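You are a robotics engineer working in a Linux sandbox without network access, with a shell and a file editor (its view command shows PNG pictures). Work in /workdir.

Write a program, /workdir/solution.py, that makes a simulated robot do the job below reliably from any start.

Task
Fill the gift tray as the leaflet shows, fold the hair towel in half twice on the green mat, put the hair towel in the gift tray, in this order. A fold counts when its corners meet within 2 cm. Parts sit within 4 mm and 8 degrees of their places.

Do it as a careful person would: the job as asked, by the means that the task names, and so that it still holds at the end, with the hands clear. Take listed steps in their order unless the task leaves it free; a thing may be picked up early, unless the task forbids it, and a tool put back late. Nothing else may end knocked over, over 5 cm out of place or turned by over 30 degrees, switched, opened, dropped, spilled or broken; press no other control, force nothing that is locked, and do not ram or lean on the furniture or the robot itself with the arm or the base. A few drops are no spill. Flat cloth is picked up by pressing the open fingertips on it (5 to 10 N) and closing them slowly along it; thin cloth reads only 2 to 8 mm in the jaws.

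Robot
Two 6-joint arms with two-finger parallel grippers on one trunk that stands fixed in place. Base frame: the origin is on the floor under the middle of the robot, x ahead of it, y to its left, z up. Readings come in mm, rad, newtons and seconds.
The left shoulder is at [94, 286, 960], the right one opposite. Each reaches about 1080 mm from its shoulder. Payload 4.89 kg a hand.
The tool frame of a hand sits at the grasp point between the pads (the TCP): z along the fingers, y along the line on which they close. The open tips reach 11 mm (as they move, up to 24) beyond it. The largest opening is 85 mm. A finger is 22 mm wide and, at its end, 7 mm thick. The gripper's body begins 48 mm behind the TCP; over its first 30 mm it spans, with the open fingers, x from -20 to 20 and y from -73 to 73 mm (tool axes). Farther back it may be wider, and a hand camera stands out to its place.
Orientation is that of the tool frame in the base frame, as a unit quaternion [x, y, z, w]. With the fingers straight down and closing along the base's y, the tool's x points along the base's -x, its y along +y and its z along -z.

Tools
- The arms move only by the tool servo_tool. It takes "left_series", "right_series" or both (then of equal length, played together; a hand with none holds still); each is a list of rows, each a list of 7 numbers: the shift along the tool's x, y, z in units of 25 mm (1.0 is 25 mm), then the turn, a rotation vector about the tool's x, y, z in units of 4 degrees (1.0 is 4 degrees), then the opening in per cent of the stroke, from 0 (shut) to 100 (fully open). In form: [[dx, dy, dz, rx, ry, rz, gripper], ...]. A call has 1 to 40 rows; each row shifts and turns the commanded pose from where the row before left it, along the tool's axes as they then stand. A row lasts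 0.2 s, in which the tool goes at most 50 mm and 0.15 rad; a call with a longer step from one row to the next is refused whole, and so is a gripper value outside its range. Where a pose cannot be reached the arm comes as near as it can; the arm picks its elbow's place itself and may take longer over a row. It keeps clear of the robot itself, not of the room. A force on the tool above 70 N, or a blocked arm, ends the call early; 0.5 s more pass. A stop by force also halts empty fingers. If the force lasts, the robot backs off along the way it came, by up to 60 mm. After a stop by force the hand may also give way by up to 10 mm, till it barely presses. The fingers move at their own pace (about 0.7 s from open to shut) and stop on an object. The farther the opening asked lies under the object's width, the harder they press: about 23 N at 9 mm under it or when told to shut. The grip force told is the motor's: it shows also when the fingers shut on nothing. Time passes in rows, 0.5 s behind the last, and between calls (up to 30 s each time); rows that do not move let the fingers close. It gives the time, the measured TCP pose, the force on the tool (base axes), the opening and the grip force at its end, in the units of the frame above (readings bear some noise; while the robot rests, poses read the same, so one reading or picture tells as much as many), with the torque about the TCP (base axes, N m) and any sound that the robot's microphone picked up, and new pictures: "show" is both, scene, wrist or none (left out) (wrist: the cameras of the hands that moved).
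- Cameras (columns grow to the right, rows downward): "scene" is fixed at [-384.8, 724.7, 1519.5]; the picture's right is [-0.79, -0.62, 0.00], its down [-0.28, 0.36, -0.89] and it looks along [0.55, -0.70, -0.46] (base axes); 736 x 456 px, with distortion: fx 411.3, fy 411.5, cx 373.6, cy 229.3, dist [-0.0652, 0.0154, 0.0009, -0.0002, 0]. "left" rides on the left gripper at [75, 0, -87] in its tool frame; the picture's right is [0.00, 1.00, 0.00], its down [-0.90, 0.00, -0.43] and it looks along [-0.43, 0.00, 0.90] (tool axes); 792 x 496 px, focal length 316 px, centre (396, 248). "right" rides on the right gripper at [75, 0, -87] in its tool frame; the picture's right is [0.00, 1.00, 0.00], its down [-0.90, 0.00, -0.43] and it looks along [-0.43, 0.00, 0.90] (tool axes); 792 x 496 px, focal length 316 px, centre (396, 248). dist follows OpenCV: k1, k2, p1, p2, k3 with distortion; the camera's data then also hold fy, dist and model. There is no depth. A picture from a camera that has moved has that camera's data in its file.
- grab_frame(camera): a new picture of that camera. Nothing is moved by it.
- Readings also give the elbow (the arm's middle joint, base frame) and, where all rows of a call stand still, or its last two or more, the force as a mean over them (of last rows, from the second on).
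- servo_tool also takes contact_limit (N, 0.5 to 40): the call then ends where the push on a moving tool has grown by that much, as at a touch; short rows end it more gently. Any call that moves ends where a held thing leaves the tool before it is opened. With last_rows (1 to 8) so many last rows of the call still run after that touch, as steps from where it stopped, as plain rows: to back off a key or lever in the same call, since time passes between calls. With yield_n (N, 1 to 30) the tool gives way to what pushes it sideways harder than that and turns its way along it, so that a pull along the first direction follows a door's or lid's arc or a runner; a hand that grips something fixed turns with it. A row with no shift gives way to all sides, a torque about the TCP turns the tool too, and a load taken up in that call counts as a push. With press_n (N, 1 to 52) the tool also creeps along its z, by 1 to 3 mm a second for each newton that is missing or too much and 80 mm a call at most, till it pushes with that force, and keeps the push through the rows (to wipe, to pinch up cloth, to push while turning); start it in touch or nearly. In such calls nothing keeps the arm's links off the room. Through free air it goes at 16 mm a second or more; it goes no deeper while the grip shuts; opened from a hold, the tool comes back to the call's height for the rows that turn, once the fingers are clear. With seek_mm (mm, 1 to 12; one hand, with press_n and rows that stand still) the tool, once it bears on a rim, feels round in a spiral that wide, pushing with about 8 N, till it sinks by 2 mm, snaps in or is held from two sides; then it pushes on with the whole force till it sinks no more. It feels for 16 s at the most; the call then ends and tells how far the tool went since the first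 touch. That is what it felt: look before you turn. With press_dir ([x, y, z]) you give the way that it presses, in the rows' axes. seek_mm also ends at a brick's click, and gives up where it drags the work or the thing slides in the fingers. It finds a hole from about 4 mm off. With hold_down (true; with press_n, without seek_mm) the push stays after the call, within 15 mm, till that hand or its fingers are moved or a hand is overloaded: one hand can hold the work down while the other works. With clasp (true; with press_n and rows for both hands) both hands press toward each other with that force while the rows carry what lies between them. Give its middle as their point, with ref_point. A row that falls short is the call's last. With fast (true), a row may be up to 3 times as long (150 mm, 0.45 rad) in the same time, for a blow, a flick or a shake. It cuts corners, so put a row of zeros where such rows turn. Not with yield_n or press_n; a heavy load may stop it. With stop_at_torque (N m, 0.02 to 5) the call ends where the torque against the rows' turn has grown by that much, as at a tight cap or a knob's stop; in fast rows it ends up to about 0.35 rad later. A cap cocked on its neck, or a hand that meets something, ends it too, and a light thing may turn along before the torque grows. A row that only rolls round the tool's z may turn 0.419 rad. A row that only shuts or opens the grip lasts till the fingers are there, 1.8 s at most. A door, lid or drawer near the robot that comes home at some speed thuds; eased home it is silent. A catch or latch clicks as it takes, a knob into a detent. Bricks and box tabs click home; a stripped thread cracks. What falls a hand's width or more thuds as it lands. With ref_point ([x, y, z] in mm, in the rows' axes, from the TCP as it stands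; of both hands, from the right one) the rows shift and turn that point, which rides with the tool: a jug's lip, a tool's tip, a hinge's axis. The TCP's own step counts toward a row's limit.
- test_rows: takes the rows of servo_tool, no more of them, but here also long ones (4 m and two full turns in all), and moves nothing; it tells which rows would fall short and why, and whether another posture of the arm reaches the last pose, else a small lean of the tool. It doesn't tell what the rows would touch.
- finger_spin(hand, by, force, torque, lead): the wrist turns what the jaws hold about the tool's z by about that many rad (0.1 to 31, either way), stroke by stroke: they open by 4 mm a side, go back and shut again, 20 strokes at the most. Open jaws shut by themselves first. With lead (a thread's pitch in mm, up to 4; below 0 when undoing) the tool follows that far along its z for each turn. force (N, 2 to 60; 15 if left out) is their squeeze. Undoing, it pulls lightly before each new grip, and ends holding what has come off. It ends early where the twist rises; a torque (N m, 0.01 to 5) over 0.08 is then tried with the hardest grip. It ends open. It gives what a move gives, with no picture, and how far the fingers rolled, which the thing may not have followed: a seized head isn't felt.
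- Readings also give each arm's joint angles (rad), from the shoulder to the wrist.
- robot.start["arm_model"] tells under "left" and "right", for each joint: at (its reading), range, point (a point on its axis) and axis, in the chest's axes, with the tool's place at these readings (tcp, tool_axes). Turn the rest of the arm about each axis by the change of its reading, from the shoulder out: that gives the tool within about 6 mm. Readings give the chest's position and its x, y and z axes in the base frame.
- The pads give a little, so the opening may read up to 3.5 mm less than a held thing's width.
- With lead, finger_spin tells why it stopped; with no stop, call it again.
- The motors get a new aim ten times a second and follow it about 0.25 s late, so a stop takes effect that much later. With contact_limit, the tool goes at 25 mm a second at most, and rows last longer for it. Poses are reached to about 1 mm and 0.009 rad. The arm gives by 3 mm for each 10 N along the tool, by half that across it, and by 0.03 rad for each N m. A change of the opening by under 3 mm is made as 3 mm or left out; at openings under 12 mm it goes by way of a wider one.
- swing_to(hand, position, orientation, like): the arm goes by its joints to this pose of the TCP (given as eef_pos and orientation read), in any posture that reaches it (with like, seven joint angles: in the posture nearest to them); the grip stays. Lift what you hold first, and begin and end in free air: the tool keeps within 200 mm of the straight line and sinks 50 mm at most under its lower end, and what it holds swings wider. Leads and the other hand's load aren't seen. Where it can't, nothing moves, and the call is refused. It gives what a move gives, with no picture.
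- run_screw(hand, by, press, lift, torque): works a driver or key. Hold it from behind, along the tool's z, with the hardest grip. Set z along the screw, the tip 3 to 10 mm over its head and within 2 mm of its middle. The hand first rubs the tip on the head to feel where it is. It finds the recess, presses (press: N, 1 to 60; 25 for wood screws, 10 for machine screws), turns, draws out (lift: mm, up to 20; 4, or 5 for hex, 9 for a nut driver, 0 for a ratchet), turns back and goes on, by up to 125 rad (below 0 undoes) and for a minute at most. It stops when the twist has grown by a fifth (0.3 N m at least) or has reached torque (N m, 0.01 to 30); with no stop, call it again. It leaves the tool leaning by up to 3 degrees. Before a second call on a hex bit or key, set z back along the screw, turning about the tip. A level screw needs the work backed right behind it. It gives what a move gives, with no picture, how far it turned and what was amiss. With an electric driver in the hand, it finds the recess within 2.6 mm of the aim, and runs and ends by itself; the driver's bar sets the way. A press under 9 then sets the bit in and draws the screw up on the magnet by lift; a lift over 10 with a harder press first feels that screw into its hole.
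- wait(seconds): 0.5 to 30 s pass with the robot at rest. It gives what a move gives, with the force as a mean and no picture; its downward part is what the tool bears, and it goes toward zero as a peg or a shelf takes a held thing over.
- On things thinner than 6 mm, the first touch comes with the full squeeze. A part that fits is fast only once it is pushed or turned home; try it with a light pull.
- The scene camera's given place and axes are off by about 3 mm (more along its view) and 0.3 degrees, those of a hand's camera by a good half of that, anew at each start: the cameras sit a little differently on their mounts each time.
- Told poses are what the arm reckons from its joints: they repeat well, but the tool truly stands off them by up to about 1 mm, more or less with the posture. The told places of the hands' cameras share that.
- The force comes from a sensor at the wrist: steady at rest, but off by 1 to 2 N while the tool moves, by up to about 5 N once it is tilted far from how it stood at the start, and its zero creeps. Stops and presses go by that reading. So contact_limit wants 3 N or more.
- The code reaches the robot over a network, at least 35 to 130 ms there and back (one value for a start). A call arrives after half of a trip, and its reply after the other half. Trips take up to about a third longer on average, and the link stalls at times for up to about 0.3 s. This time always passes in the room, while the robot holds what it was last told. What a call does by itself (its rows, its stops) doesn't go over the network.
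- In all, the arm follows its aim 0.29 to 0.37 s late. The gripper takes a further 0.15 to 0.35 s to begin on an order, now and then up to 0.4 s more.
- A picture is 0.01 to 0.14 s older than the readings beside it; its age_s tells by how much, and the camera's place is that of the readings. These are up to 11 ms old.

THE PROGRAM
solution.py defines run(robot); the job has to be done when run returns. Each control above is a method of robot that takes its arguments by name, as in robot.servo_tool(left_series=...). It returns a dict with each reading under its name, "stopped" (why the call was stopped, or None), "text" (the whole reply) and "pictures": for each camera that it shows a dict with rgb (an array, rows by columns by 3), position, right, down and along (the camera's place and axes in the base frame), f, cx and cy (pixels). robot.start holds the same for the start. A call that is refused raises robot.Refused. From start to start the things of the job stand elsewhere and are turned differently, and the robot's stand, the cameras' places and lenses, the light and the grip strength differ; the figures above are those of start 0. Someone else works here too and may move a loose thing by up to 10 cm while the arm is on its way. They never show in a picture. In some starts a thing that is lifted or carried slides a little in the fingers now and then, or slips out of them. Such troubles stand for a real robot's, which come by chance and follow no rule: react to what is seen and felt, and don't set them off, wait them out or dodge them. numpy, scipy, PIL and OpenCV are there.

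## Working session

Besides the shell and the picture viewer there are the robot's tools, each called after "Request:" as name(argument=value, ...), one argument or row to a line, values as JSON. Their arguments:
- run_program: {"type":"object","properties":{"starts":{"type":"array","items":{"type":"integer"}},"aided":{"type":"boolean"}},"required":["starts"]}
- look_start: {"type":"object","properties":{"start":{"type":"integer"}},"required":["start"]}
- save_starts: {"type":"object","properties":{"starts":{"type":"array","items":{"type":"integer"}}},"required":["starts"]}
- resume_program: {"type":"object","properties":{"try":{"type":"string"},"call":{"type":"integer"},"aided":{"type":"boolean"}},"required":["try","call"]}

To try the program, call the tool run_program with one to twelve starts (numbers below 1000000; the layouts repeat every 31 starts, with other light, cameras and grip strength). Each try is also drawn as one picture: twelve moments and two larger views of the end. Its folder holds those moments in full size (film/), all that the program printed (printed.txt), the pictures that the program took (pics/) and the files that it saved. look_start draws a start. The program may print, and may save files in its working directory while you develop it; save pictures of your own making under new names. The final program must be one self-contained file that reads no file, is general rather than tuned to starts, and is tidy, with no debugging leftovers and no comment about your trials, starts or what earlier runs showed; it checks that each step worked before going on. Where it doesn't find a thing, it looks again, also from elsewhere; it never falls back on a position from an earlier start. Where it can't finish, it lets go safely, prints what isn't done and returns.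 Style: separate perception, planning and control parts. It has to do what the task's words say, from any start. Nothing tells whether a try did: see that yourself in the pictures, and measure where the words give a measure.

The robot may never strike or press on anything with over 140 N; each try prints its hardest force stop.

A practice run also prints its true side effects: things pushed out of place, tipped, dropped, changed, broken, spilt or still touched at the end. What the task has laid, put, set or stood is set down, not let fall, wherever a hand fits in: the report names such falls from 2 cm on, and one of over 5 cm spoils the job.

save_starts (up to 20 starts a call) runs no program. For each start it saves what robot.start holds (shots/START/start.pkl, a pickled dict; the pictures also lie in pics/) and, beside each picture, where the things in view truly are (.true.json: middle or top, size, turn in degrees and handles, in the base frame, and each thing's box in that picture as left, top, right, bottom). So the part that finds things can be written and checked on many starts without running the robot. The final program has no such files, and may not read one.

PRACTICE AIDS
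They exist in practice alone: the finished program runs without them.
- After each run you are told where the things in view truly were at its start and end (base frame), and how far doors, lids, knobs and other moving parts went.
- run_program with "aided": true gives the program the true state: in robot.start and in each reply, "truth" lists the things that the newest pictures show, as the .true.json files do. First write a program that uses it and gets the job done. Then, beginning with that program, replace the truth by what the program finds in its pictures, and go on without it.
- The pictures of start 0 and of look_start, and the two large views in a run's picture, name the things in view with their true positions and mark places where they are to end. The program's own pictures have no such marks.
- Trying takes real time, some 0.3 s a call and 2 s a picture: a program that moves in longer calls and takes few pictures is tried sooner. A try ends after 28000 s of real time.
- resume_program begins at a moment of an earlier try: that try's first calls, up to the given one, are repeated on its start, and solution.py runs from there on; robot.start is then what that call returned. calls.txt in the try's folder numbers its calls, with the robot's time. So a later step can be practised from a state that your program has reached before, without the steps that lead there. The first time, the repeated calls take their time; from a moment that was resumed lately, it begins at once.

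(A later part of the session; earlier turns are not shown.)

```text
truly, parts that move: red mailer left inner wall turns from 90 (shut) to 0 (open) degrees: -0 at the start, -0 to -0 on the way, -0 at the end; red mailer left wall top turns from 90 (shut) to 0 (open) degrees: -0 at the start, -0 to -0 on the way, -0 at the end; red mailer left outer wall turns from 90 (shut) to 0 (open) degrees: -0 at the start, -0 to -0 on the way, -0 at the end; red mailer left front ear turns from 90 (shut) to 0 (open) degrees: -0 at the start, -0 to -0 on the way, -0 at the end; red mailer left back ear turns from 90 (shut) to 0 (open) degrees: 0 at the start, 0 to 0 on the way, 0 at the end; red mailer left lid wing turns from 90 (shut) to 0 (open) degrees: 0 at the start, 0 to 0 on the way, 0 at the end; red mailer lid turns from 90 (shut) to 0 (open) degrees: -0 at the start, -0 to -0 on the way, -0 at the end; red mailer back wall turns from 90 (shut) to 0 (open) degrees: -0 at the start, -0 to -0 on the way, -0 at the end
shift 2.0 -3.0 0.93
t15 a0.31 (17,39) 
  open+1 [(3,31),(1,29)] [4.4, 3.6];  half 172 [4.0, 2.8];t61 a0.50  
  open-1 [(3,29),(0,31)] [7.6, 6.8];  half 162 [7.2, 6.0];t109 a1.00 (3,13) [279,270,402,425] [[2,2],[-4,5],[-3,-3],[-2,-2]]
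 F1 (-95,-29,0,(1.0,8,8,0),(1.0,8,8,0))  f1 [3.6, 7.6];t149 a0.51 (5,25) 
  MISS l 2.8 [2.8];  MISS r 0.0 [6.4];  MISS r 0.0 [6.4];SETBACK the fingers did not get hold of the towel
t206 a0.52 (6,14) [126,140,426,419] [[-16,28],[-5,2],[-8,1],[-7,-16]]
nip  open-1 [(2,15),(0,95)] [5.6, 8.0];  half 192 [4.0, 2.4];t252 a0.79  
  open+1 [(3,30),(0,28)] [6.8, 4.8];  half 174 [6.0, 4.8];t297 a1.03 (4,10) [278,281,423,410] [[0,3],[-4,4],[-6,0],[-1,-1]]
 F1 (-79,3,0,(1.0,8,8,0),(1.0,8,8,0))  f1 [4.4, 6.4];t337 a0.53 (9,17) [135,138,422,432] [[-2,12],[-5,3],[-7,-3],[-5,-16]]
  f2 ['l', 0, 0, 34] [9.2];t361 a0.28 (7,5) [138,150,213,226] S13 [[-4,17],[-5,7],[-5,6],[-8,18]]
  spine l [7.6];TRAY S 15 [[87, -61], [84, -72], [84, -75], [85, -60]]

start 629: the program ran to its end; ended at 520 s after 173 calls; force stops 0; side effects: none; picture: runs/039_start629/film.png
truly, at the start (base frame, mm): mini shampoo middle [624.0, 458.0, 782.0], turned 112.0 degrees; mini conditioner middle [636.0, 375.0, 782.0], turned 97.0 degrees; mini shower gel middle [652.0, 308.0, 782.0], turned -173.0 degrees; wrapped soap middle [624.0, 241.0, 760.0], turned 2.0 degrees; hair towel middle [753.0, -51.0, 764.0], its own corners [[742.0, -62.0, 745.0], [849.0, -164.0, 747.0], [834.0, 73.0, 745.0], [660.0, 89.0, 745.0]], 33% lying open; green mat top [775.0, -55.0, 742.0], turned -90.0 degrees; gift tray top [864.0, 335.0, 745.0], turned 180.0 degrees
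truly, at the end (base frame, mm): mini shampoo middle [624.0, 458.0, 782.0], turned 112.0 degrees; mini conditioner middle [636.0, 375.0, 782.0], turned 97.0 degrees; mini shower gel middle [652.0, 308.0, 782.0], turned -173.0 degrees; wrapped soap middle [624.0, 241.0, 760.0], turned 2.0 degrees; hair towel middle [765.0, -80.0, 748.0], its own corners [[839.0, -277.0, 747.0], [806.0, -298.0, 744.0], [830.0, 118.0, 751.0], [824.0, 136.0, 745.0]], 54% lying open; green mat top [775.0, -55.0, 742.0], turned -90.0 degrees; gift tray top [864.0, 335.0, 745.0], turned 180.0 degrees; red mailer left inner wall middle [733.0, -461.0, 741.0], turned to -0.0 degrees (shut 90.0, open 0.0); red mailer left outer wall middle [733.0, -520.0, 741.0], turned to -0.0 degrees (shut 90.0, open 0.0); gift tray middle [830.0, 335.0, 757.0], turned 180.0 degrees; red mailer left back ear middle [809.0, -528.0, 741.0], turned to 0.0 degrees (shut 90.0, open 0.0); red mailer front wall middle [655.0, -635.0, 741.0], turned to 0.0 degrees (shut 90.0, open 0.0); red mailer left lid wing middle [888.0, -539.0, 741.0], turned to 0.0 degrees (shut 90.0, open 0.0); red mailer middle [733.0, -635.0, 741.0], turned -90.0 degrees; red mailer back wall middle [811.0, -635.0, 741.0], turned to -0.0 degrees (shut 90.0, open 0.0); red mailer lid middle [887.0, -635.0, 741.0], turned to -0.0 degrees (shut 90.0, open 0.0)
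truly, parts that move: red mailer left inner wall turns from 90 (shut) to 0 (open) degrees: -0 at the start, -0 to -0 on the way, -0 at the end; red mailer left outer wall turns from 90 (shut) to 0 (open) degrees: -0 at the start, -0 to -0 on the way, -0 at the end; red mailer left front ear turns from 90 (shut) to 0 (open) degrees: -0 at the start, -0 to -0 on the way, -0 at the end; red mailer left back ear turns from 90 (shut) to 0 (open) degrees: 0 at the start, 0 to 0 on the way, 0 at the end; red mailer left wall top turns from 90 (shut) to 0 (open) degrees: -0 at the start, -0 to -0 on the way, -0 at the end; red mailer left lid wing turns from 90 (shut) to 0 (open) degrees: 0 at the start, 0 to 0 on the way, 0 at the end; red mailer front wall turns from 90 (shut) to 0 (open) degrees: 0 at the start, 0 to 0 on the way, 0 at the end; red mailer lid turns from 90 (shut) to 0 (open) degrees: -0 at the start, -0 to -0 on the way, -0 at the end
shift 2.5 4.5 0.95
t14 a0.34  
  open-1 [(3,33),(1,30)] [4.5, 3.1];  half 174 [4.5, 2.8];t59 a0.56  
  open+1 [(2,34),(1,26)] [5.3, 9.2];  half 151 [4.8, 8.1];t102 a0.60  
  MISS r 1.1 [8.1, 1.1];nip  open-1 [(3,33),(1,30)] [7.6, 6.7];  half 192 [7.6, 5.9];t168 a0.60  
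  open+1 [(2,37),(1,30)] [7.6, 7.3];  half 158 [4.8, 6.4];t212 a0.82 (7,15) [213,278,353,369] [[70,-8],[-48,-8],[1,4],[0,2]]
  open-1 [(3,34),(1,29)] [3.9, 8.1];  half 191 [3.9, 7.6];t258 a0.60  
nip  open+1 [(2,39),(1,49)] [3.6, 8.1];  half 161 [3.1, 5.9];t306 a0.84 (7,14) [221,277,373,377] [[41,-9],[-51,-6],[1,1],[1,1]]
  open-1 [(3,33),(1,30)] [3.9, 8.7];  half 191 [3.9, 8.1];t353 a0.59  
nip  open+1 [(2,37),(1,20)] [5.3, 5.3];  half 165 [2.8, 4.8];t395 a0.87  
  open-1 [(3,34),(0,27)] [3.9, 6.7];  half 167 [3.9, 3.9];t438 a0.98 (6,13) [263,275,377,416] [[7,-15],[2,1],[0,1],[2,2]]
  open+1 [(2,41),(1,32)] [7.6, 3.9];  half 167 [4.8, 3.9];t475 a0.99 (3,11) [278,271,415,397] [[3,0],[0,3],[0,4],[0,3]]
 F1 (-22,-26,0,(1.0,8,8,0),(1.0,8,8,0))  MISS r 0.0 [3.9];  f1 [3.9, 5.3];

start 632: the program ran to its end; ended at 263 s after 93 calls; force stops 0; side effects: none; picture: runs/039_start632/film.png
truly, at the start (base frame, mm): mini shampoo middle [705.0, 499.0, 782.0], turned -69.0 degrees; mini conditioner middle [710.0, 390.0, 782.0], turned -80.0 degrees; mini shower gel middle [679.0, 323.0, 782.0], turned -113.0 degrees; wrapped soap middle [671.0, 247.0, 760.0], turned -171.0 degrees; hair towel middle [844.0, -89.0, 763.0], its own corners [[835.0, -90.0, 745.0], [939.0, -189.0, 748.0], [944.0, -9.0, 745.0], [753.0, 67.0, 745.0]], 32% lying open; green mat top [825.0, -55.0, 742.0], turned -90.0 degrees; gift tray top [914.0, 335.0, 745.0], turned 180.0 degrees; gift tray middle [880.0, 335.0, 757.0], turned 180.0 degrees
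truly, at the end (base frame, mm): mini shampoo middle [705.0, 499.0, 782.0], turned -69.0 degrees; mini conditioner middle [710.0, 390.0, 782.0], turned -80.0 degrees; mini shower gel middle [679.0, 323.0, 782.0], turned -113.0 degrees; wrapped soap middle [671.0, 247.0, 760.0], turned -171.0 degrees; hair towel middle [922.0, 367.0, 758.0], its own corners [[1007.0, 290.0, 748.0], [976.0, 263.0, 749.0], [1000.0, 282.0, 755.0], [997.0, 277.0, 760.0]], 26% lying open; green mat top [825.0, -55.0, 742.0], turned -90.0 degrees; gift tray top [914.0, 335.0, 745.0], turned 180.0 degrees; gift tray middle [880.0, 335.0, 757.0], turned 180.0 degrees; gift leaflet middle [1181.0, 159.0, 873.0], turned -83.0 degrees; red mailer left front ear middle [706.0, -528.0, 741.0], turned to -0.0 degrees (shut 90.0, open 0.0); red mailer front wall middle [705.0, -635.0, 741.0], turned to 0.0 degrees (shut 90.0, open 0.0)
truly, parts that move: red mailer left inner wall turns from 90 (shut) to 0 (open) degrees: -0 at the start, -0 to -0 on the way, -0 at the end; red mailer left wall top turns from 90 (shut) to 0 (open) degrees: -0 at the start, -0 to -0 on the way, -0 at the end; red mailer left outer wall turns from 90 (shut) to 0 (open) degrees: -0 at the start, -0 to -0 on the way, -0 at the end; red mailer left front ear turns from 90 (shut) to 0 (open) degrees: -0 at the start, -0 to -0 on the way, -0 at the end; red mailer left back ear turns from 90 (shut) to 0 (open) degrees: 0 at the start, 0 to 0 on the way, 0 at the end; red mailer left lid wing turns from 90 (shut) to 0 (open) degrees: 0 at the start, 0 to 0 on the way, 0 at the end; red mailer lid turns from 90 (shut) to 0 (open) degrees: -0 at the start, -0 to -0 on the way, -0 at the end; red mailer back wall turns from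 90 (shut) to 0 (open) degrees: -0 at the start, -0 to -0 on the way, -0 at the end
shift 1.0 4.0 0.94
t15 a0.33  
  MISS r 0.0 [4.5];  open+1 [(3,34),(1,28)] [4.5, 3.5];  half 173 [3.8, 3.1];t74 a0.54  
  open-1 [(3,24),(0,32)] [7.3, 6.6];  half 162 [6.6, 4.5];t119 a0.96 (2,17) [273,225,401,404] [[-1,0],[0,2],[-3,14],[26,-7]]
  open+1 [(2,36),(1,28)] [4.5, 4.5];  half 174 [4.5, 4.5];t166 a1.01 (2,8) [278,275,416,403] [[-1,2],[-3,2],[-1,5],[-1,3]]
 F1 (-77,-26,0,(1.0,8,8,0),(1.0,8,8,0))  f1 [3.8, 7.3];t204 a0.53 (10,14) [149,138,423,420] [[5,12],[-29,-8],[-7,7],[-4,-11]]
  f2 ['r', 0, 0, 0] [11.2];t226 a0.28 (7,4) [153,146,214,211] S39 [[1,19],[-32,-3],[-8,7],[-11,4]]
  spine l [11.2];TRAY S 41 [[90, -46], [59, -73], [83, -54], [80, -59]]

start 634: the program ran to its end; ended at 418 s after 135 calls; force stops 0; side effects: none; picture: runs/039_start634/film.png
truly, at the start (base frame, mm): mini shampoo middle [626.0, 560.0, 782.0], turned 121.0 degrees; mini conditioner middle [663.0, 484.0, 782.0], turned -95.0 degrees; mini shower gel middle [635.0, 400.0, 782.0], turned -89.0 degrees; wrapped soap middle [633.0, 334.0, 760.0], turned 175.0 degrees; hair towel middle [780.0, -55.0, 764.0], its own corners [[768.0, -61.0, 745.0], [902.0, -133.0, 746.0], [844.0, 60.0, 745.0], [637.0, 51.0, 745.0]], 35% lying open; green mat top [775.0, 45.0, 742.0], turned -90.0 degrees; gift tray top [864.0, 435.0, 745.0], turned 180.0 degrees; gift tray middle [830.0, 435.0, 757.0], turned 180.0 degrees
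truly, at the end (base frame, mm): mini shampoo middle [626.0, 560.0, 782.0], turned 121.0 degrees; mini conditioner middle [663.0, 484.0, 782.0], turned -95.0 degrees; hair towel middle [855.0, 469.0, 759.0], its own corners [[938.0, 388.0, 748.0], [897.0, 361.0, 748.0], [925.0, 376.0, 751.0], [922.0, 369.0, 760.0]], 26% lying open; green mat top [775.0, 45.0, 742.0], turned -90.0 degrees; gift tray top [864.0, 435.0, 745.0], turned 180.0 degrees; gift tray middle [830.0, 435.0, 757.0], turned 180.0 degrees; red mailer left front ear middle [656.0, -428.0, 741.0], turned to -0.0 degrees (shut 90.0, open 0.0); red mailer front wall middle [655.0, -535.0, 741.0], turned to 0.0 degrees (shut 90.0, open 0.0); gift leaflet middle [1101.0, 142.0, 873.0], turned -93.0 degrees; red mailer right front ear middle [656.0, -642.0, 741.0], turned to -0.0 degrees (shut 90.0, open 0.0); red mailer left outer wall middle [733.0, -420.0, 741.0], turned to -0.0 degrees (shut 90.0, open 0.0); red mailer left wall top middle [733.0, -390.0, 741.0], turned to -0.0 degrees (shut 90.0, open 0.0); red mailer middle [733.0, -535.0, 741.0], turned -90.0 degrees; red mailer left inner wall middle [733.0, -361.0, 741.0], turned to -0.0 degrees (shut 90.0, open 0.0)
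truly, parts that move: red mailer left front ear turns from 90 (shut) to 0 (open) degrees: -0 at the start, -0 to -0 on the way, -0 at the end; red mailer front wall turns from 90 (shut) to 0 (open) degrees: 0 at the start, 0 to 0 on the way, 0 at the end; red mailer right front ear turns from 90 (shut) to 0 (open) degrees: -0 at the start, -0 to -0 on the way, -0 at the end; red mailer left outer wall turns from 90 (shut) to 0 (open) degrees: -0 at the start, -0 to -0 on the way, -0 at the end; red mailer left wall top turns from 90 (shut) to 0 (open) degrees: -0 at the start, -0 to -0 on the way, -0 at the end; red mailer left inner wall turns from 90 (shut) to 0 (open) degrees: -0 at the start, -0 to -0 on the way, -0 at the end; red mailer left back ear turns from 90 (shut) to 0 (open) degrees: 0 at the start, 0 to 0 on the way, 0 at the end; red mailer left lid wing turns from 90 (shut) to 0 (open) degrees: 0 at the start, 0 to 0 on the way, 0 at the end
shift 1.0 0.0 0.93
t17 a0.37  
  open+1 [(3,31),(1,39)] [6.5, 8.8];  half 187 [5.9, 8.5];t66 a0.68  
  open-1 [(3,32),(0,32)] [4.3, 6.5];  half 166 [4.0, 4.0];t113 a1.01 (3,13) [277,269,401,419] [[1,0],[-5,1],[2,-2],[2,0]]
 F1 (-20,-27,0,(1.0,8,8,0),(1.0,8,8,0))  f1 [5.2, 7.2];t159 a0.55 (9,17) [154,141,426,418] [[2,6],[-38,-14],[-8,4],[-3,-16]]
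  MISS r 2.0 [2.9, 2.0];nip  open+1 [(2,16),(0,29)] [2.9, 7.2];  half 174 [2.3, 5.9];t221 a0.42 (15,61) 
  open+1 [(2,27),(1,94)] [7.6, 9.2];  half 177 [5.9, 8.5];t269 a0.78  
  open-1 [(3,33),(0,29)] [4.0, 4.0];  half 173 [4.0, 4.0];t312 a1.02 (3,10) [276,274,405,423] [[1,4],[-3,2],[1,-2],[2,1]]
 F1 (-19,-20,0,(1.0,8,8,0),(1.0,8,8,0))  f1 [5.6, 5.9];t357 a0.55 (9,16) [149,142,427,420] [[5,10],[-35,-15],[-8,4],[-4,-18]]
  f2 ['l', 0, 0, 34] [7.9];t378 a0.28 (7,6) [150,148,213,210] S105 [[2,26],[-36,-2],[-12,3],[-26,103]]
  spine l [9.2];TRAY S 49 [[72, -47], [31, -74], [59, -59], [56, -66]]

start 648: the program ran to its end; ended at 227 s after 74 calls; force stops 0; side effects: none; picture: runs/039_start648/film.png
truly, at the start (base frame, mm): mini shampoo middle [688.0, 602.0, 782.0], turned -22.0 degrees; mini conditioner middle [694.0, 545.0, 782.0], turned -84.0 degrees; mini shower gel middle [698.0, 449.0, 782.0], turned -9.0 degrees; wrapped soap middle [680.0, 381.0, 760.0], turned -148.0 degrees; hair towel middle [825.0, -13.0, 765.0], its own corners [[812.0, -43.0, 745.0], [932.0, -116.0, 749.0], [907.0, 42.0, 745.0], [717.0, 118.0, 747.0]], 31% lying open; green mat top [825.0, 95.0, 742.0], turned -90.0 degrees; gift tray top [914.0, 485.0, 745.0], turned 180.0 degrees; gift tray middle [880.0, 485.0, 757.0], turned 180.0 degrees
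truly, at the end (base frame, mm): mini shampoo middle [688.0, 602.0, 782.0], turned -22.0 degrees; mini conditioner middle [694.0, 545.0, 782.0], turned -84.0 degrees; mini shower gel middle [698.0, 449.0, 782.0], turned -9.0 degrees; wrapped soap middle [680.0, 381.0, 760.0], turned -148.0 degrees; hair towel middle [929.0, 518.0, 758.0], its own corners [[999.0, 442.0, 748.0], [1005.0, 431.0, 754.0], [1000.0, 412.0, 748.0], [1000.0, 423.0, 762.0]], 25% lying open; green mat top [825.0, 95.0, 742.0], turned -90.0 degrees; gift tray top [914.0, 485.0, 745.0], turned 180.0 degrees; gift tray middle [880.0, 485.0, 757.0], turned 180.0 degrees; red mailer front wall middle [705.0, -485.0, 741.0], turned to 0.0 degrees (shut 90.0, open 0.0); red mailer left front ear middle [706.0, -378.0, 741.0], turned to -0.0 degrees (shut 90.0, open 0.0); gift leaflet middle [1210.0, 269.0, 873.0], turned -91.0 degrees; red mailer right front ear middle [706.0, -593.0, 741.0], turned to -0.0 degrees (shut 90.0, open 0.0)
truly, parts that move: red mailer front wall turns from 90 (shut) to 0 (open) degrees: 0 at the start, 0 to 0 on the way, 0 at the end; red mailer left front ear turns from 90 (shut) to 0 (open) degrees: -0 at the start, -0 to -0 on the way, -0 at the end; red mailer right front ear turns from 90 (shut) to 0 (open) degrees: -0 at the start, -0 to -0 on the way, -0 at the end; red mailer left inner wall turns from 90 (shut) to 0 (open) degrees: -0 at the start, -0 to -0 on the way, -0 at the end; red mailer left wall top turns from 90 (shut) to 0 (open) degrees: -0 at the start, -0 to -0 on the way, -0 at the end; red mailer left back ear turns from 90 (shut) to 0 (open) degrees: 0 at the start, 0 to 0 on the way, 0 at the end; red mailer left lid wing turns from 90 (shut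) to 0 (open) degrees: 0 at the start, 0 to 0 on the way, 0 at the end; red mailer left outer wall turns from 90 (shut) to 0 (open) degrees: -0 at the start, -0 to -0 on the way, -0 at the end
shift -2.5 1.5 0.94
t16 a0.32 (9,38) 
  open-1 [(3,32),(1,29)] [8.1, 7.3];  half 191 [7.3, 4.1];t75 a0.57  
  open+1 [(2,31),(1,33)] [7.3, 7.3];  half 166 [6.5, 5.1];t120 a1.00 (4,19) [273,275,414,395] [[0,-3],[-1,-2],[-2,-1],[-2,1]]
 F1 (-72,-26,0,(1.0,8,8,0),(1.0,8,8,0))  f1 [5.9, 6.8];t165 a0.52 (5,9) [142,137,424,425] [[-11,10],[-2,1],[-5,0],[-4,-7]]
  f2 ['l', 0, 0, 12] [10.0];t187 a0.27 (9,4) [143,144,213,216] S33 [[-7,30],[-6,-3],[1,22],[-7,11]]
  spine l [10.5];TRAY S 30 [[83, -43], [84, -73], [89, -54], [84, -62]]

start 640: the program ran to its end; ended at 328 s after 109 calls; force stops 0; side effects: wk rinse on the floor; picture: runs/039_start640/film.png
truly, at the start (base frame, mm): mini shampoo middle [406.0, -67.0, 782.0], turned 59.0 degrees; mini conditioner middle [504.0, -160.0, 782.0], turned -127.0 degrees; mini shower gel middle [465.0, -96.0, 782.0], turned -148.0 degrees; wrapped soap middle [433.0, -138.0, 760.0], turned 39.0 degrees; hair towel middle [829.0, -282.0, 761.0], its own corners [[833.0, -297.0, 745.0], [980.0, -239.0, 747.0], [751.0, -161.0, 745.0], [660.0, -291.0, 745.0]], 36% lying open; green mat top [799.0, -269.0, 742.0], turned -45.0 degrees; gift tray top [586.0, 70.0, 745.0], turned -135.0 degrees; gift tray middle [562.0, 46.0, 757.0], turned -135.0 degrees; gift leaflet middle [944.0, 92.0, 873.0], turned -49.0 degrees
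truly, at the end (base frame, mm): mini shampoo middle [406.0, -67.0, 782.0], turned 59.0 degrees; mini conditioner middle [595.0, -211.0, 16.0], turned -73.0 degrees; mini shower gel middle [465.0, -96.0, 782.0], turned -148.0 degrees; wrapped soap middle [433.0, -138.0, 760.0], turned 39.0 degrees; hair towel middle [564.0, 96.0, 758.0], its own corners [[667.0, 90.0, 748.0], [681.0, 84.0, 750.0], [686.0, 65.0, 750.0], [679.0, 75.0, 761.0]], 26% lying open; green mat top [799.0, -269.0, 742.0], turned -45.0 degrees; gift tray top [586.0, 70.0, 745.0], turned -135.0 degrees; gift tray middle [562.0, 46.0, 757.0], turned -135.0 degrees; gift leaflet middle [944.0, 92.0, 873.0], turned -49.0 degrees
truly, parts that move: red mailer left inner wall turns from 90 (shut) to 0 (open) degrees: -0 at the start, -0 to -0 on the way, -0 at the end; red mailer left wall top turns from 90 (shut) to 0 (open) degrees: -0 at the start, -0 to -0 on the way, -0 at the end; red mailer left back ear turns from 90 (shut) to 0 (open) degrees: 0 at the start, 0 to 0 on the way, 0 at the end; red mailer left lid wing turns from 90 (shut) to 0 (open) degrees: 0 at the start, 0 to 0 on the way, 0 at the end; red mailer left outer wall turns from 90 (shut) to 0 (open) degrees: -0 at the start, -0 to -0 on the way, -0 at the end; red mailer left front ear turns from 90 (shut) to 0 (open) degrees: -0 at the start, -0 to -0 on the way, -0 at the end; red mailer lid turns from 90 (shut) to 0 (open) degrees: -0 at the start, -0 to -0 on the way, -0 at the end; red mailer back wall turns from 90 (shut) to 0 (open) degrees: -0 at the start, -0 to -0 on the way, -0 at the end
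shift -2.0 1.5 0.96
t16 a0.37  
  MISS r 2.5 [4.0, 2.5];  open+1 [(3,31),(1,32)] [4.0, 7.2];  half 193 [4.0, 6.5];t85 a0.54  
  open-1 [(3,37),(0,33)] [7.2, 4.0];  half 167 [6.8, 4.0];t129 a0.90  
  open+1 [(2,22),(1,36)] [7.5, 6.5];  half 169 [6.8, 4.5];t182 a0.97 (6,16) [270,254,411,396] [[0,-1],[1,1],[-15,-7],[-1,3]]
  open-1 [(3,31),(0,32)] [4.0, 6.0];  half 166 [4.0, 4.0];t228 a1.00 (4,10) [272,273,401,420] [[0,0],[-2,0],[-1,-3],[0,0]]
 F1 (-7,-1,0,(1.0,8,8,0),(1.0,0,0,0))  f1 [5.2, 4.5];t271 a0.53 (4,14) [144,137,422,428] [[-14,14],[-5,3],[-8,0],[-6,-8]]
  f2 ['r', 0, 0, 12] [8.0];t292 a0.28 (10,7) [146,146,218,226] S32 [[-10,35],[-1,25],[-13,3],[-11,18]]
  spine l [9.5];TRAY S 31 [[69, -43], [75, -57], [65, -74], [67, -62]]
```

```bash
cd /workdir && ls && wc -l src/* dev/*
```

```text
__pycache__
bay.pkl
dev
flat.pkl
fold1.pkl
fold2.pkl
pics
runs
shots
solution.py
src
src_v1
start0
view
   162 src/a_base.py
   214 src/b_see.py
   136 src/c_cloth.py
   197 src/d_plan.py
   270 src/d_plan2.py
   141 src/e_control.py
   149 src/f_tray.py
   195 src/g_towel.py
    24 src/h_run.py
     2 dev/b.sh
     6 dev/bv.sh
     1 dev/cfg.py
     3 dev/crop.py
    76 dev/dry.py
    10 dev/dry4.py
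    19 dev/e1.py
    88 dev/e10.py
    53 dev/e11.py
    31 dev/e12.py
    96 dev/e13.py
    83 dev/e14.py
    20 dev/e15.py
    12 dev/e16.py
    20 dev/e2.py
    18 dev/e3.py
    18 dev/e4.py
    29 dev/e5.py
    19 dev/e6.py
    21 dev/e7.py
    20 dev/e8.py
    61 dev/e9.py
    28 dev/fake.py
    31 dev/fitcoll.py
    31 dev/fitcoll2.py
    11 dev/fitcoll3.py
    17 dev/geo.py
    14 dev/heaps.py
     1 dev/last.sh
    62 dev/lib0.py
     4 dev/load.py
     1 dev/mk.sh
     6 dev/mkv.sh
     1 dev/model.py
    17 dev/mont.py
    25 dev/note.py
   120 dev/p1_base.py
    77 dev/p2_control.py
     2 dev/pics.sh
     3 dev/sub.py
    15 dev/summ.py
    12 dev/t2.py
    14 dev/t_col.py
    13 dev/t_end.py
    11 dev/t_f1.py
    26 dev/t_heap.py
    14 dev/t_iv.py
    14 dev/t_kin.py
    10 dev/t_layout.py
    21 dev/t_pre.py
    11 dev/t_reach.py
    35 dev/t_rim.py
    33 dev/t_run.py
    19 dev/t_st.py
    16 dev/t_st2.py
    12 dev/t_stow.py
    29 dev/t_strip.py
    15 dev/t_wall.py
     8 dev/truth.py
     8 dev/x1.py
    32 dev/x2.py
    22 dev/x3.py
    23 dev/x4.py
    18 dev/x4head.py
   140 dev/x_cloth.py
    86 dev/x_common.py
  3302 total
```

```bash
cd /workdir && cat src/a_base.py src/c_cloth.py
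```

```text
"""Fill the gift tray, fold the hair towel twice on the mat and lay it in the tray."""

import collections
import itertools
from dataclasses import dataclass

import cv2
import numpy as np
from scipy import ndimage, optimize
from scipy.spatial.transform import Rotation

HANDS = ("left", "right")
SIDE = {"left": 1, "right": -1}
UP = np.array([0.0, 0.0, 1.0])
DEG = np.pi / 180

# Sizes of the things and of the gripper, in mm. On the table, u points to the back and v to the left.
TABLE = 740.0
MAT_TOP = TABLE + 2
MAT_SIZE = (336.0, 480.0)
MAT_COLOUR = np.array([76.0, 100.0, 86.5])
TABLE_EDGE, LEAFLET_FOOT, LEAFLET_HEIGHT, WALL = -193.0, 236.0, 268.0, 510.0  # along u, from the mat's middle
TRAY_SIZE = (268.0, 268.0)
TRAY_FLOOR = TABLE + 5
TRAY_RIM = TABLE + 35
WELL_RIM = TABLE + 26
POCKET_RIM = TABLE + 21.5
WELL_RADIUS = 19.9
WELL_ROW = -99.0
POCKET_SIZE = (36.0, 58.0)
DIVIDER = -65.8
BAY = 34.0
BAY_SIZE = (190.0, 258.0)
BOTTLE_RADIUS, BOTTLE_HEIGHT, SHOULDER_HEIGHT, CAP_RADIUS = 16.0, 84.0, 64.0, 11.5
SOAP_SIZE = (28.0, 50.0, 40.0)
TOWEL_WIDTH, TOWEL_LENGTH, LAYER = 272.0, 415.0, 6.0
STROKE = 85.0
FINGER_TIP = 21.0
CAMERA = np.array([75.0, 0.0, -87.0])


@dataclass(frozen=True)
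class Part:
    name: str
    hue: float | None
    seat: float


# The leaflet's order, with each bottle's hue and each part's place along the tray's front row.
PARTS = (Part("shampoo", 120.0, 98.0), Part("conditioner", 285.0, 40.0),
         Part("shower gel", 208.0, -18.0), Part("soap", None, -89.7))


class Setback(Exception):
    """A step did not work out and has to be tried again or given up."""


# ================================================================ geometry

def unit(v):
    v = np.asarray(v, float)
    return v / max(np.linalg.norm(v), 1e-9)


def length(v):
    return float(np.linalg.norm(v))


def heading(angle):
    return np.array([np.cos(angle), np.sin(angle)])


def bearing(v):
    return float(np.arctan2(v[1], v[0]))


def leftward(v):
    return np.array([-v[1], v[0]])


def wrap(angle, period=2 * np.pi):
    return (angle + period / 2) % period - period / 2


def at(xy, z):
    """Points on the table, lifted to a height."""
    xy = np.asarray(xy, float)[..., :2]
    return np.concatenate([xy, np.broadcast_to(z, xy.shape[:-1])[..., None]], axis=-1)


def turn(axis, angle):
    return Rotation.from_rotvec(unit(axis) * angle).as_matrix()


def swing(direction, angle):
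    """The turn that swings a downward finger's tip toward a level direction."""
    return turn(np.cross(at(direction, 0.0), UP), angle)


def tool_axes(yaw, tilt=0.0):
    """Fingers down, the camera facing `yaw`; `tilt` swings the fingertips that way too."""
    return swing(heading(yaw), tilt) @ turn(UP, yaw) @ np.diag([-1.0, 1.0, -1.0])


def other_hand(hand):
    return HANDS[1 - HANDS.index(hand)]


@dataclass
class Frame:
    """A place and a direction on the table."""
    o: np.ndarray
    yaw: float

    @property
    def u(self):
        return heading(self.yaw)

    @property
    def v(self):
        return leftward(self.u)

    def point(self, u, v):
        return self.o + np.multiply.outer(u, self.u) + np.multiply.outer(v, self.v)

    def local(self, xy):
        return (np.asarray(xy)[..., :2] - self.o) @ np.array([self.u, self.v]).T

    def moved(self, u, v, angle=0.0):
        return Frame(self.point(u, v), self.yaw + angle)

    def facing(self, direction, period=np.pi):
        """The same rectangle, with the one of its like directions that is nearest to a given one."""
        return Frame(self.o, bearing(direction) + wrap(self.yaw - bearing(direction), period))

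    def holds(self, xy, size):
        return (np.abs(self.local(xy)) < np.array(size) / 2).all(-1)

    def corners(self, size):
        return self.point(np.array([-1, 1, 1, -1]) * size[0] / 2, np.array([-1, -1, 1, 1]) * size[1] / 2)


@dataclass
class Pose:
    p: np.ndarray
    R: np.ndarray

    def shifted(self, by):
        return Pose(self.p + by, self.R)

    def raised(self, z):
        return Pose(at(self.p, z), self.R)

    def toward(self, other, share):
        spin = Rotation.from_matrix(self.R.T @ other.R).as_rotvec()
        return Pose(self.p + share * (other.p - self.p),
                    self.R @ Rotation.from_rotvec(share * spin).as_matrix())

    def angle_to(self, other):
        return float(np.arccos(np.clip((np.trace(self.R.T @ other.R) - 1) / 2, -1, 1)))


def view_shift(first, second, around, size):
    """How far the table appears shifted in one view against another from the same place, or None."""
    step, reach = 0.5, 24

    def detail(view):
        level = np.log(view.plan(around, (size, size), MAT_TOP, step).rgb.mean(-1) + 4)
        return level - cv2.GaussianBlur(level, (0, 0), 4 / step)

    likeness = cv2.matchTemplate(detail(first), detail(second)[reach:-reach, reach:-reach], cv2.TM_CCOEFF_NORMED)
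    rows, columns = np.array(np.unravel_index(likeness.argmax(), likeness.shape)) - reach
    note('shift', rows * step, columns * step, round(float(likeness.max()), 2))
    return around.point(rows * step, columns * step) - around.o if likeness.max() > 0.4 else None


@dataclass
class Corner:
    """A pointed place of an outline, with the directions of its two edges."""
    tip: np.ndarray
    edges: np.ndarray
    angle: float

    @property
    def outward(self):
        return -unit(self.edges.sum(0))


@dataclass
class Sheet:
    """Cloth that lies as a rectangle; its corners are near right, far right, far left and near left."""
    corners: np.ndarray

    @property
    def frame(self):
        a, b, c, d = self.corners
        return Frame(self.corners.mean(0), bearing(c + d - a - b) - np.pi / 2)

    @property
    def sides(self):
        """The widths at the right and left end, then the lengths of the near and far edge."""
        return np.linalg.norm(self.corners[[0, 3, 0, 1]] - self.corners[[1, 2, 3, 2]], axis=1)

    def corner(self, k):
        edges = [unit(self.corners[(k + step) % 4] - self.corners[k]) for step in (1, -1)]
        return Corner(self.corners[k], np.array(edges), np.pi / 2)

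    def measures(self, size, slack):
        return bool((np.abs(self.sides - np.repeat(size, 2)) < np.repeat(slack, 2)).all())


class Cloth:
    """The towel's outline at a height, as all the given views agree on it."""

    STEP = 1.5

    def __init__(self, views, mat, z, allowed):
        plans = [view.plan(mat.moved(0, 100), (800, 1100), z, self.STEP) for view in views]
        places = plans[0].places()
        on_mat, allowed = mat.holds(places, np.array(MAT_SIZE) - 24), allowed(places)
        back = mat.local(places)[..., 0]
        on_table = (back > TABLE_EDGE + 3) & (back < LEAFLET_FOOT)
        seen = np.any([plan.seen for plan in plans], axis=0)
        mask = seen & np.all([self.towel_mask(plan, on_mat, on_table, allowed) | ~plan.seen for plan in plans], axis=0)
        self.white = places[mask & np.any([self.white_mask(plan) for plan in plans], axis=0)]
        contours, _ = cv2.findContours(np.uint8(mask), cv2.RETR_EXTERNAL, cv2.CHAIN_APPROX_NONE)
        contour = max(contours, key=cv2.contourArea, default=np.zeros((1, 1, 2), np.int32))
        columns, rows = contour[:, 0].T
        self.area = cv2.contourArea(contour) * self.STEP ** 2
        self.found = self.area > 0.1 * TOWEL_WIDTH * TOWEL_LENGTH
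        self.outline = plans[0].place(rows, columns)
        self.hidden = ndimage.binary_dilation(~seen, iterations=3)[rows, columns]
        self.centre = (self.outline.min(0) + self.outline.max(0)) / 2

    @staticmethod
    def white_mask(plan):
        colours = Colours(plan.rgb)
        bright = np.percentile(np.append(plan.rgb[plan.seen & colours.terry(), 0], 255), 60)
        return plan.seen & colours.pale() & (plan.rgb[..., 2] > 0.58 * bright)

    @classmethod
    def towel_mask(cls, plan, on_mat, on_table, allowed):
        """Yellow terry together with the white hem and stripe that are woven into it."""
        colours = Colours(plan.rgb)
        terry = colours.terry() | (on_mat & colours.wood() & (colours.yellow > 0.35))
        terry = ndimage.binary_opening(terry & plan.seen & allowed, iterations=2)
        near = ndimage.distance_transform_edt(~terry) * cls.STEP < 14
        white = cls.white_mask(plan)
        broad = ndimage.binary_dilation(ndimage.binary_opening(white & ~on_mat, np.ones((15, 15))), iterations=3)
        white &= near & allowed & on_table & ~broad
        return ndimage.binary_opening(ndimage.binary_closing(terry | white, np.ones((5, 5))), np.ones((3, 3)))

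    def tips(self):
        """The places where the outline comes to a point."""
        way = np.r_[0, np.cumsum(np.linalg.norm(np.diff(self.outline, axis=0), axis=1))]
        stations = np.arange(0, way[-1], 1.0)
        points = np.stack([np.interp(stations, way, values) for values in (*self.outline.T, self.hidden)], 1)
        line, hidden = ndimage.gaussian_filter1d(points[:, :2], 2, axis=0, mode="wrap"), points[:, 2]
        ahead, behind = (np.roll(line, shift, axis=0) - line for shift in (-36, 36))
        sense = np.sign(cv2.contourArea(np.float32(line), True))
        angles = sense * (np.arctan2(*behind.T[::-1]) - np.arctan2(*ahead.T[::-1])) % (2 * np.pi)
        pointed = (angles == ndimage.minimum_filter1d(angles, 51, mode="wrap")) & (angles < 140 * DEG)
        return [Corner(line[k], np.array([unit(ahead[k]), unit(behind[k])]), angles[k])
                for k in np.flatnonzero(pointed & (hidden == 0))]

    def stripe_between(self, a, b):
        """How much of the white stripe shows where it would meet a long edge from a to b, from 0 to 1."""
        shares = [0.0]
        for shift, slant, side in itertools.product(range(-30, 31, 6), (-10, 0, 10), (-90, 90)):
            line = Frame((a + b) / 2 + shift * unit(b - a), bearing(b - a) + (side + slant) * DEG)
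            along, across = line.local(self.white).T
            shares.append(len(np.unique(along[(np.abs(across) < 2.5) & (along > 10) & (along < 100)] // 5)) / 18)
        return max(shares)

    def sheet(self, away):
        """The rectangle that the cloth fills, its far edge toward a direction; None if it fills none."""
        centre, size, angle = cv2.minAreaRect(np.float32(self.outline))
        frame = Frame(np.array(centre, float), (angle + 90 * (size[0] > size[1])) * DEG).facing(away)
        half, corners = np.sort(size) / 2, []
        for signs in np.array([[-1, -1], [1, -1], [1, 1], [-1, 1]]):
            inset = half - frame.local(self.outline[~self.hidden]) * signs
            lines = []
            for across, along in (inset.T, inset.T[::-1]):
                edge = (across < np.minimum(along, 35)) & (along > 18) & (along < 115)
                if edge.sum() < 25:
                    return None
                lines.append(np.polyfit(along[edge], across[edge], 1))
            (slope_u, inset_u), (slope_v, inset_v) = lines
            meeting = np.linalg.solve([[1, -slope_u], [-slope_v, 1]], [inset_u, inset_v])
            corners.append(frame.point(*(signs * (half - meeting))))
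        corners = np.array(corners)
        rounded = max(np.linalg.norm(self.outline - corner, axis=1).min() for corner in corners)
        astray = max(abs(cv2.pointPolygonTest(np.float32(corners), point, True))
                     for point in self.outline[~self.hidden][::4].tolist())
        self.dbg = round(rounded), round(astray)
        return Sheet(corners) if rounded < 25 and astray < 24 else None
```

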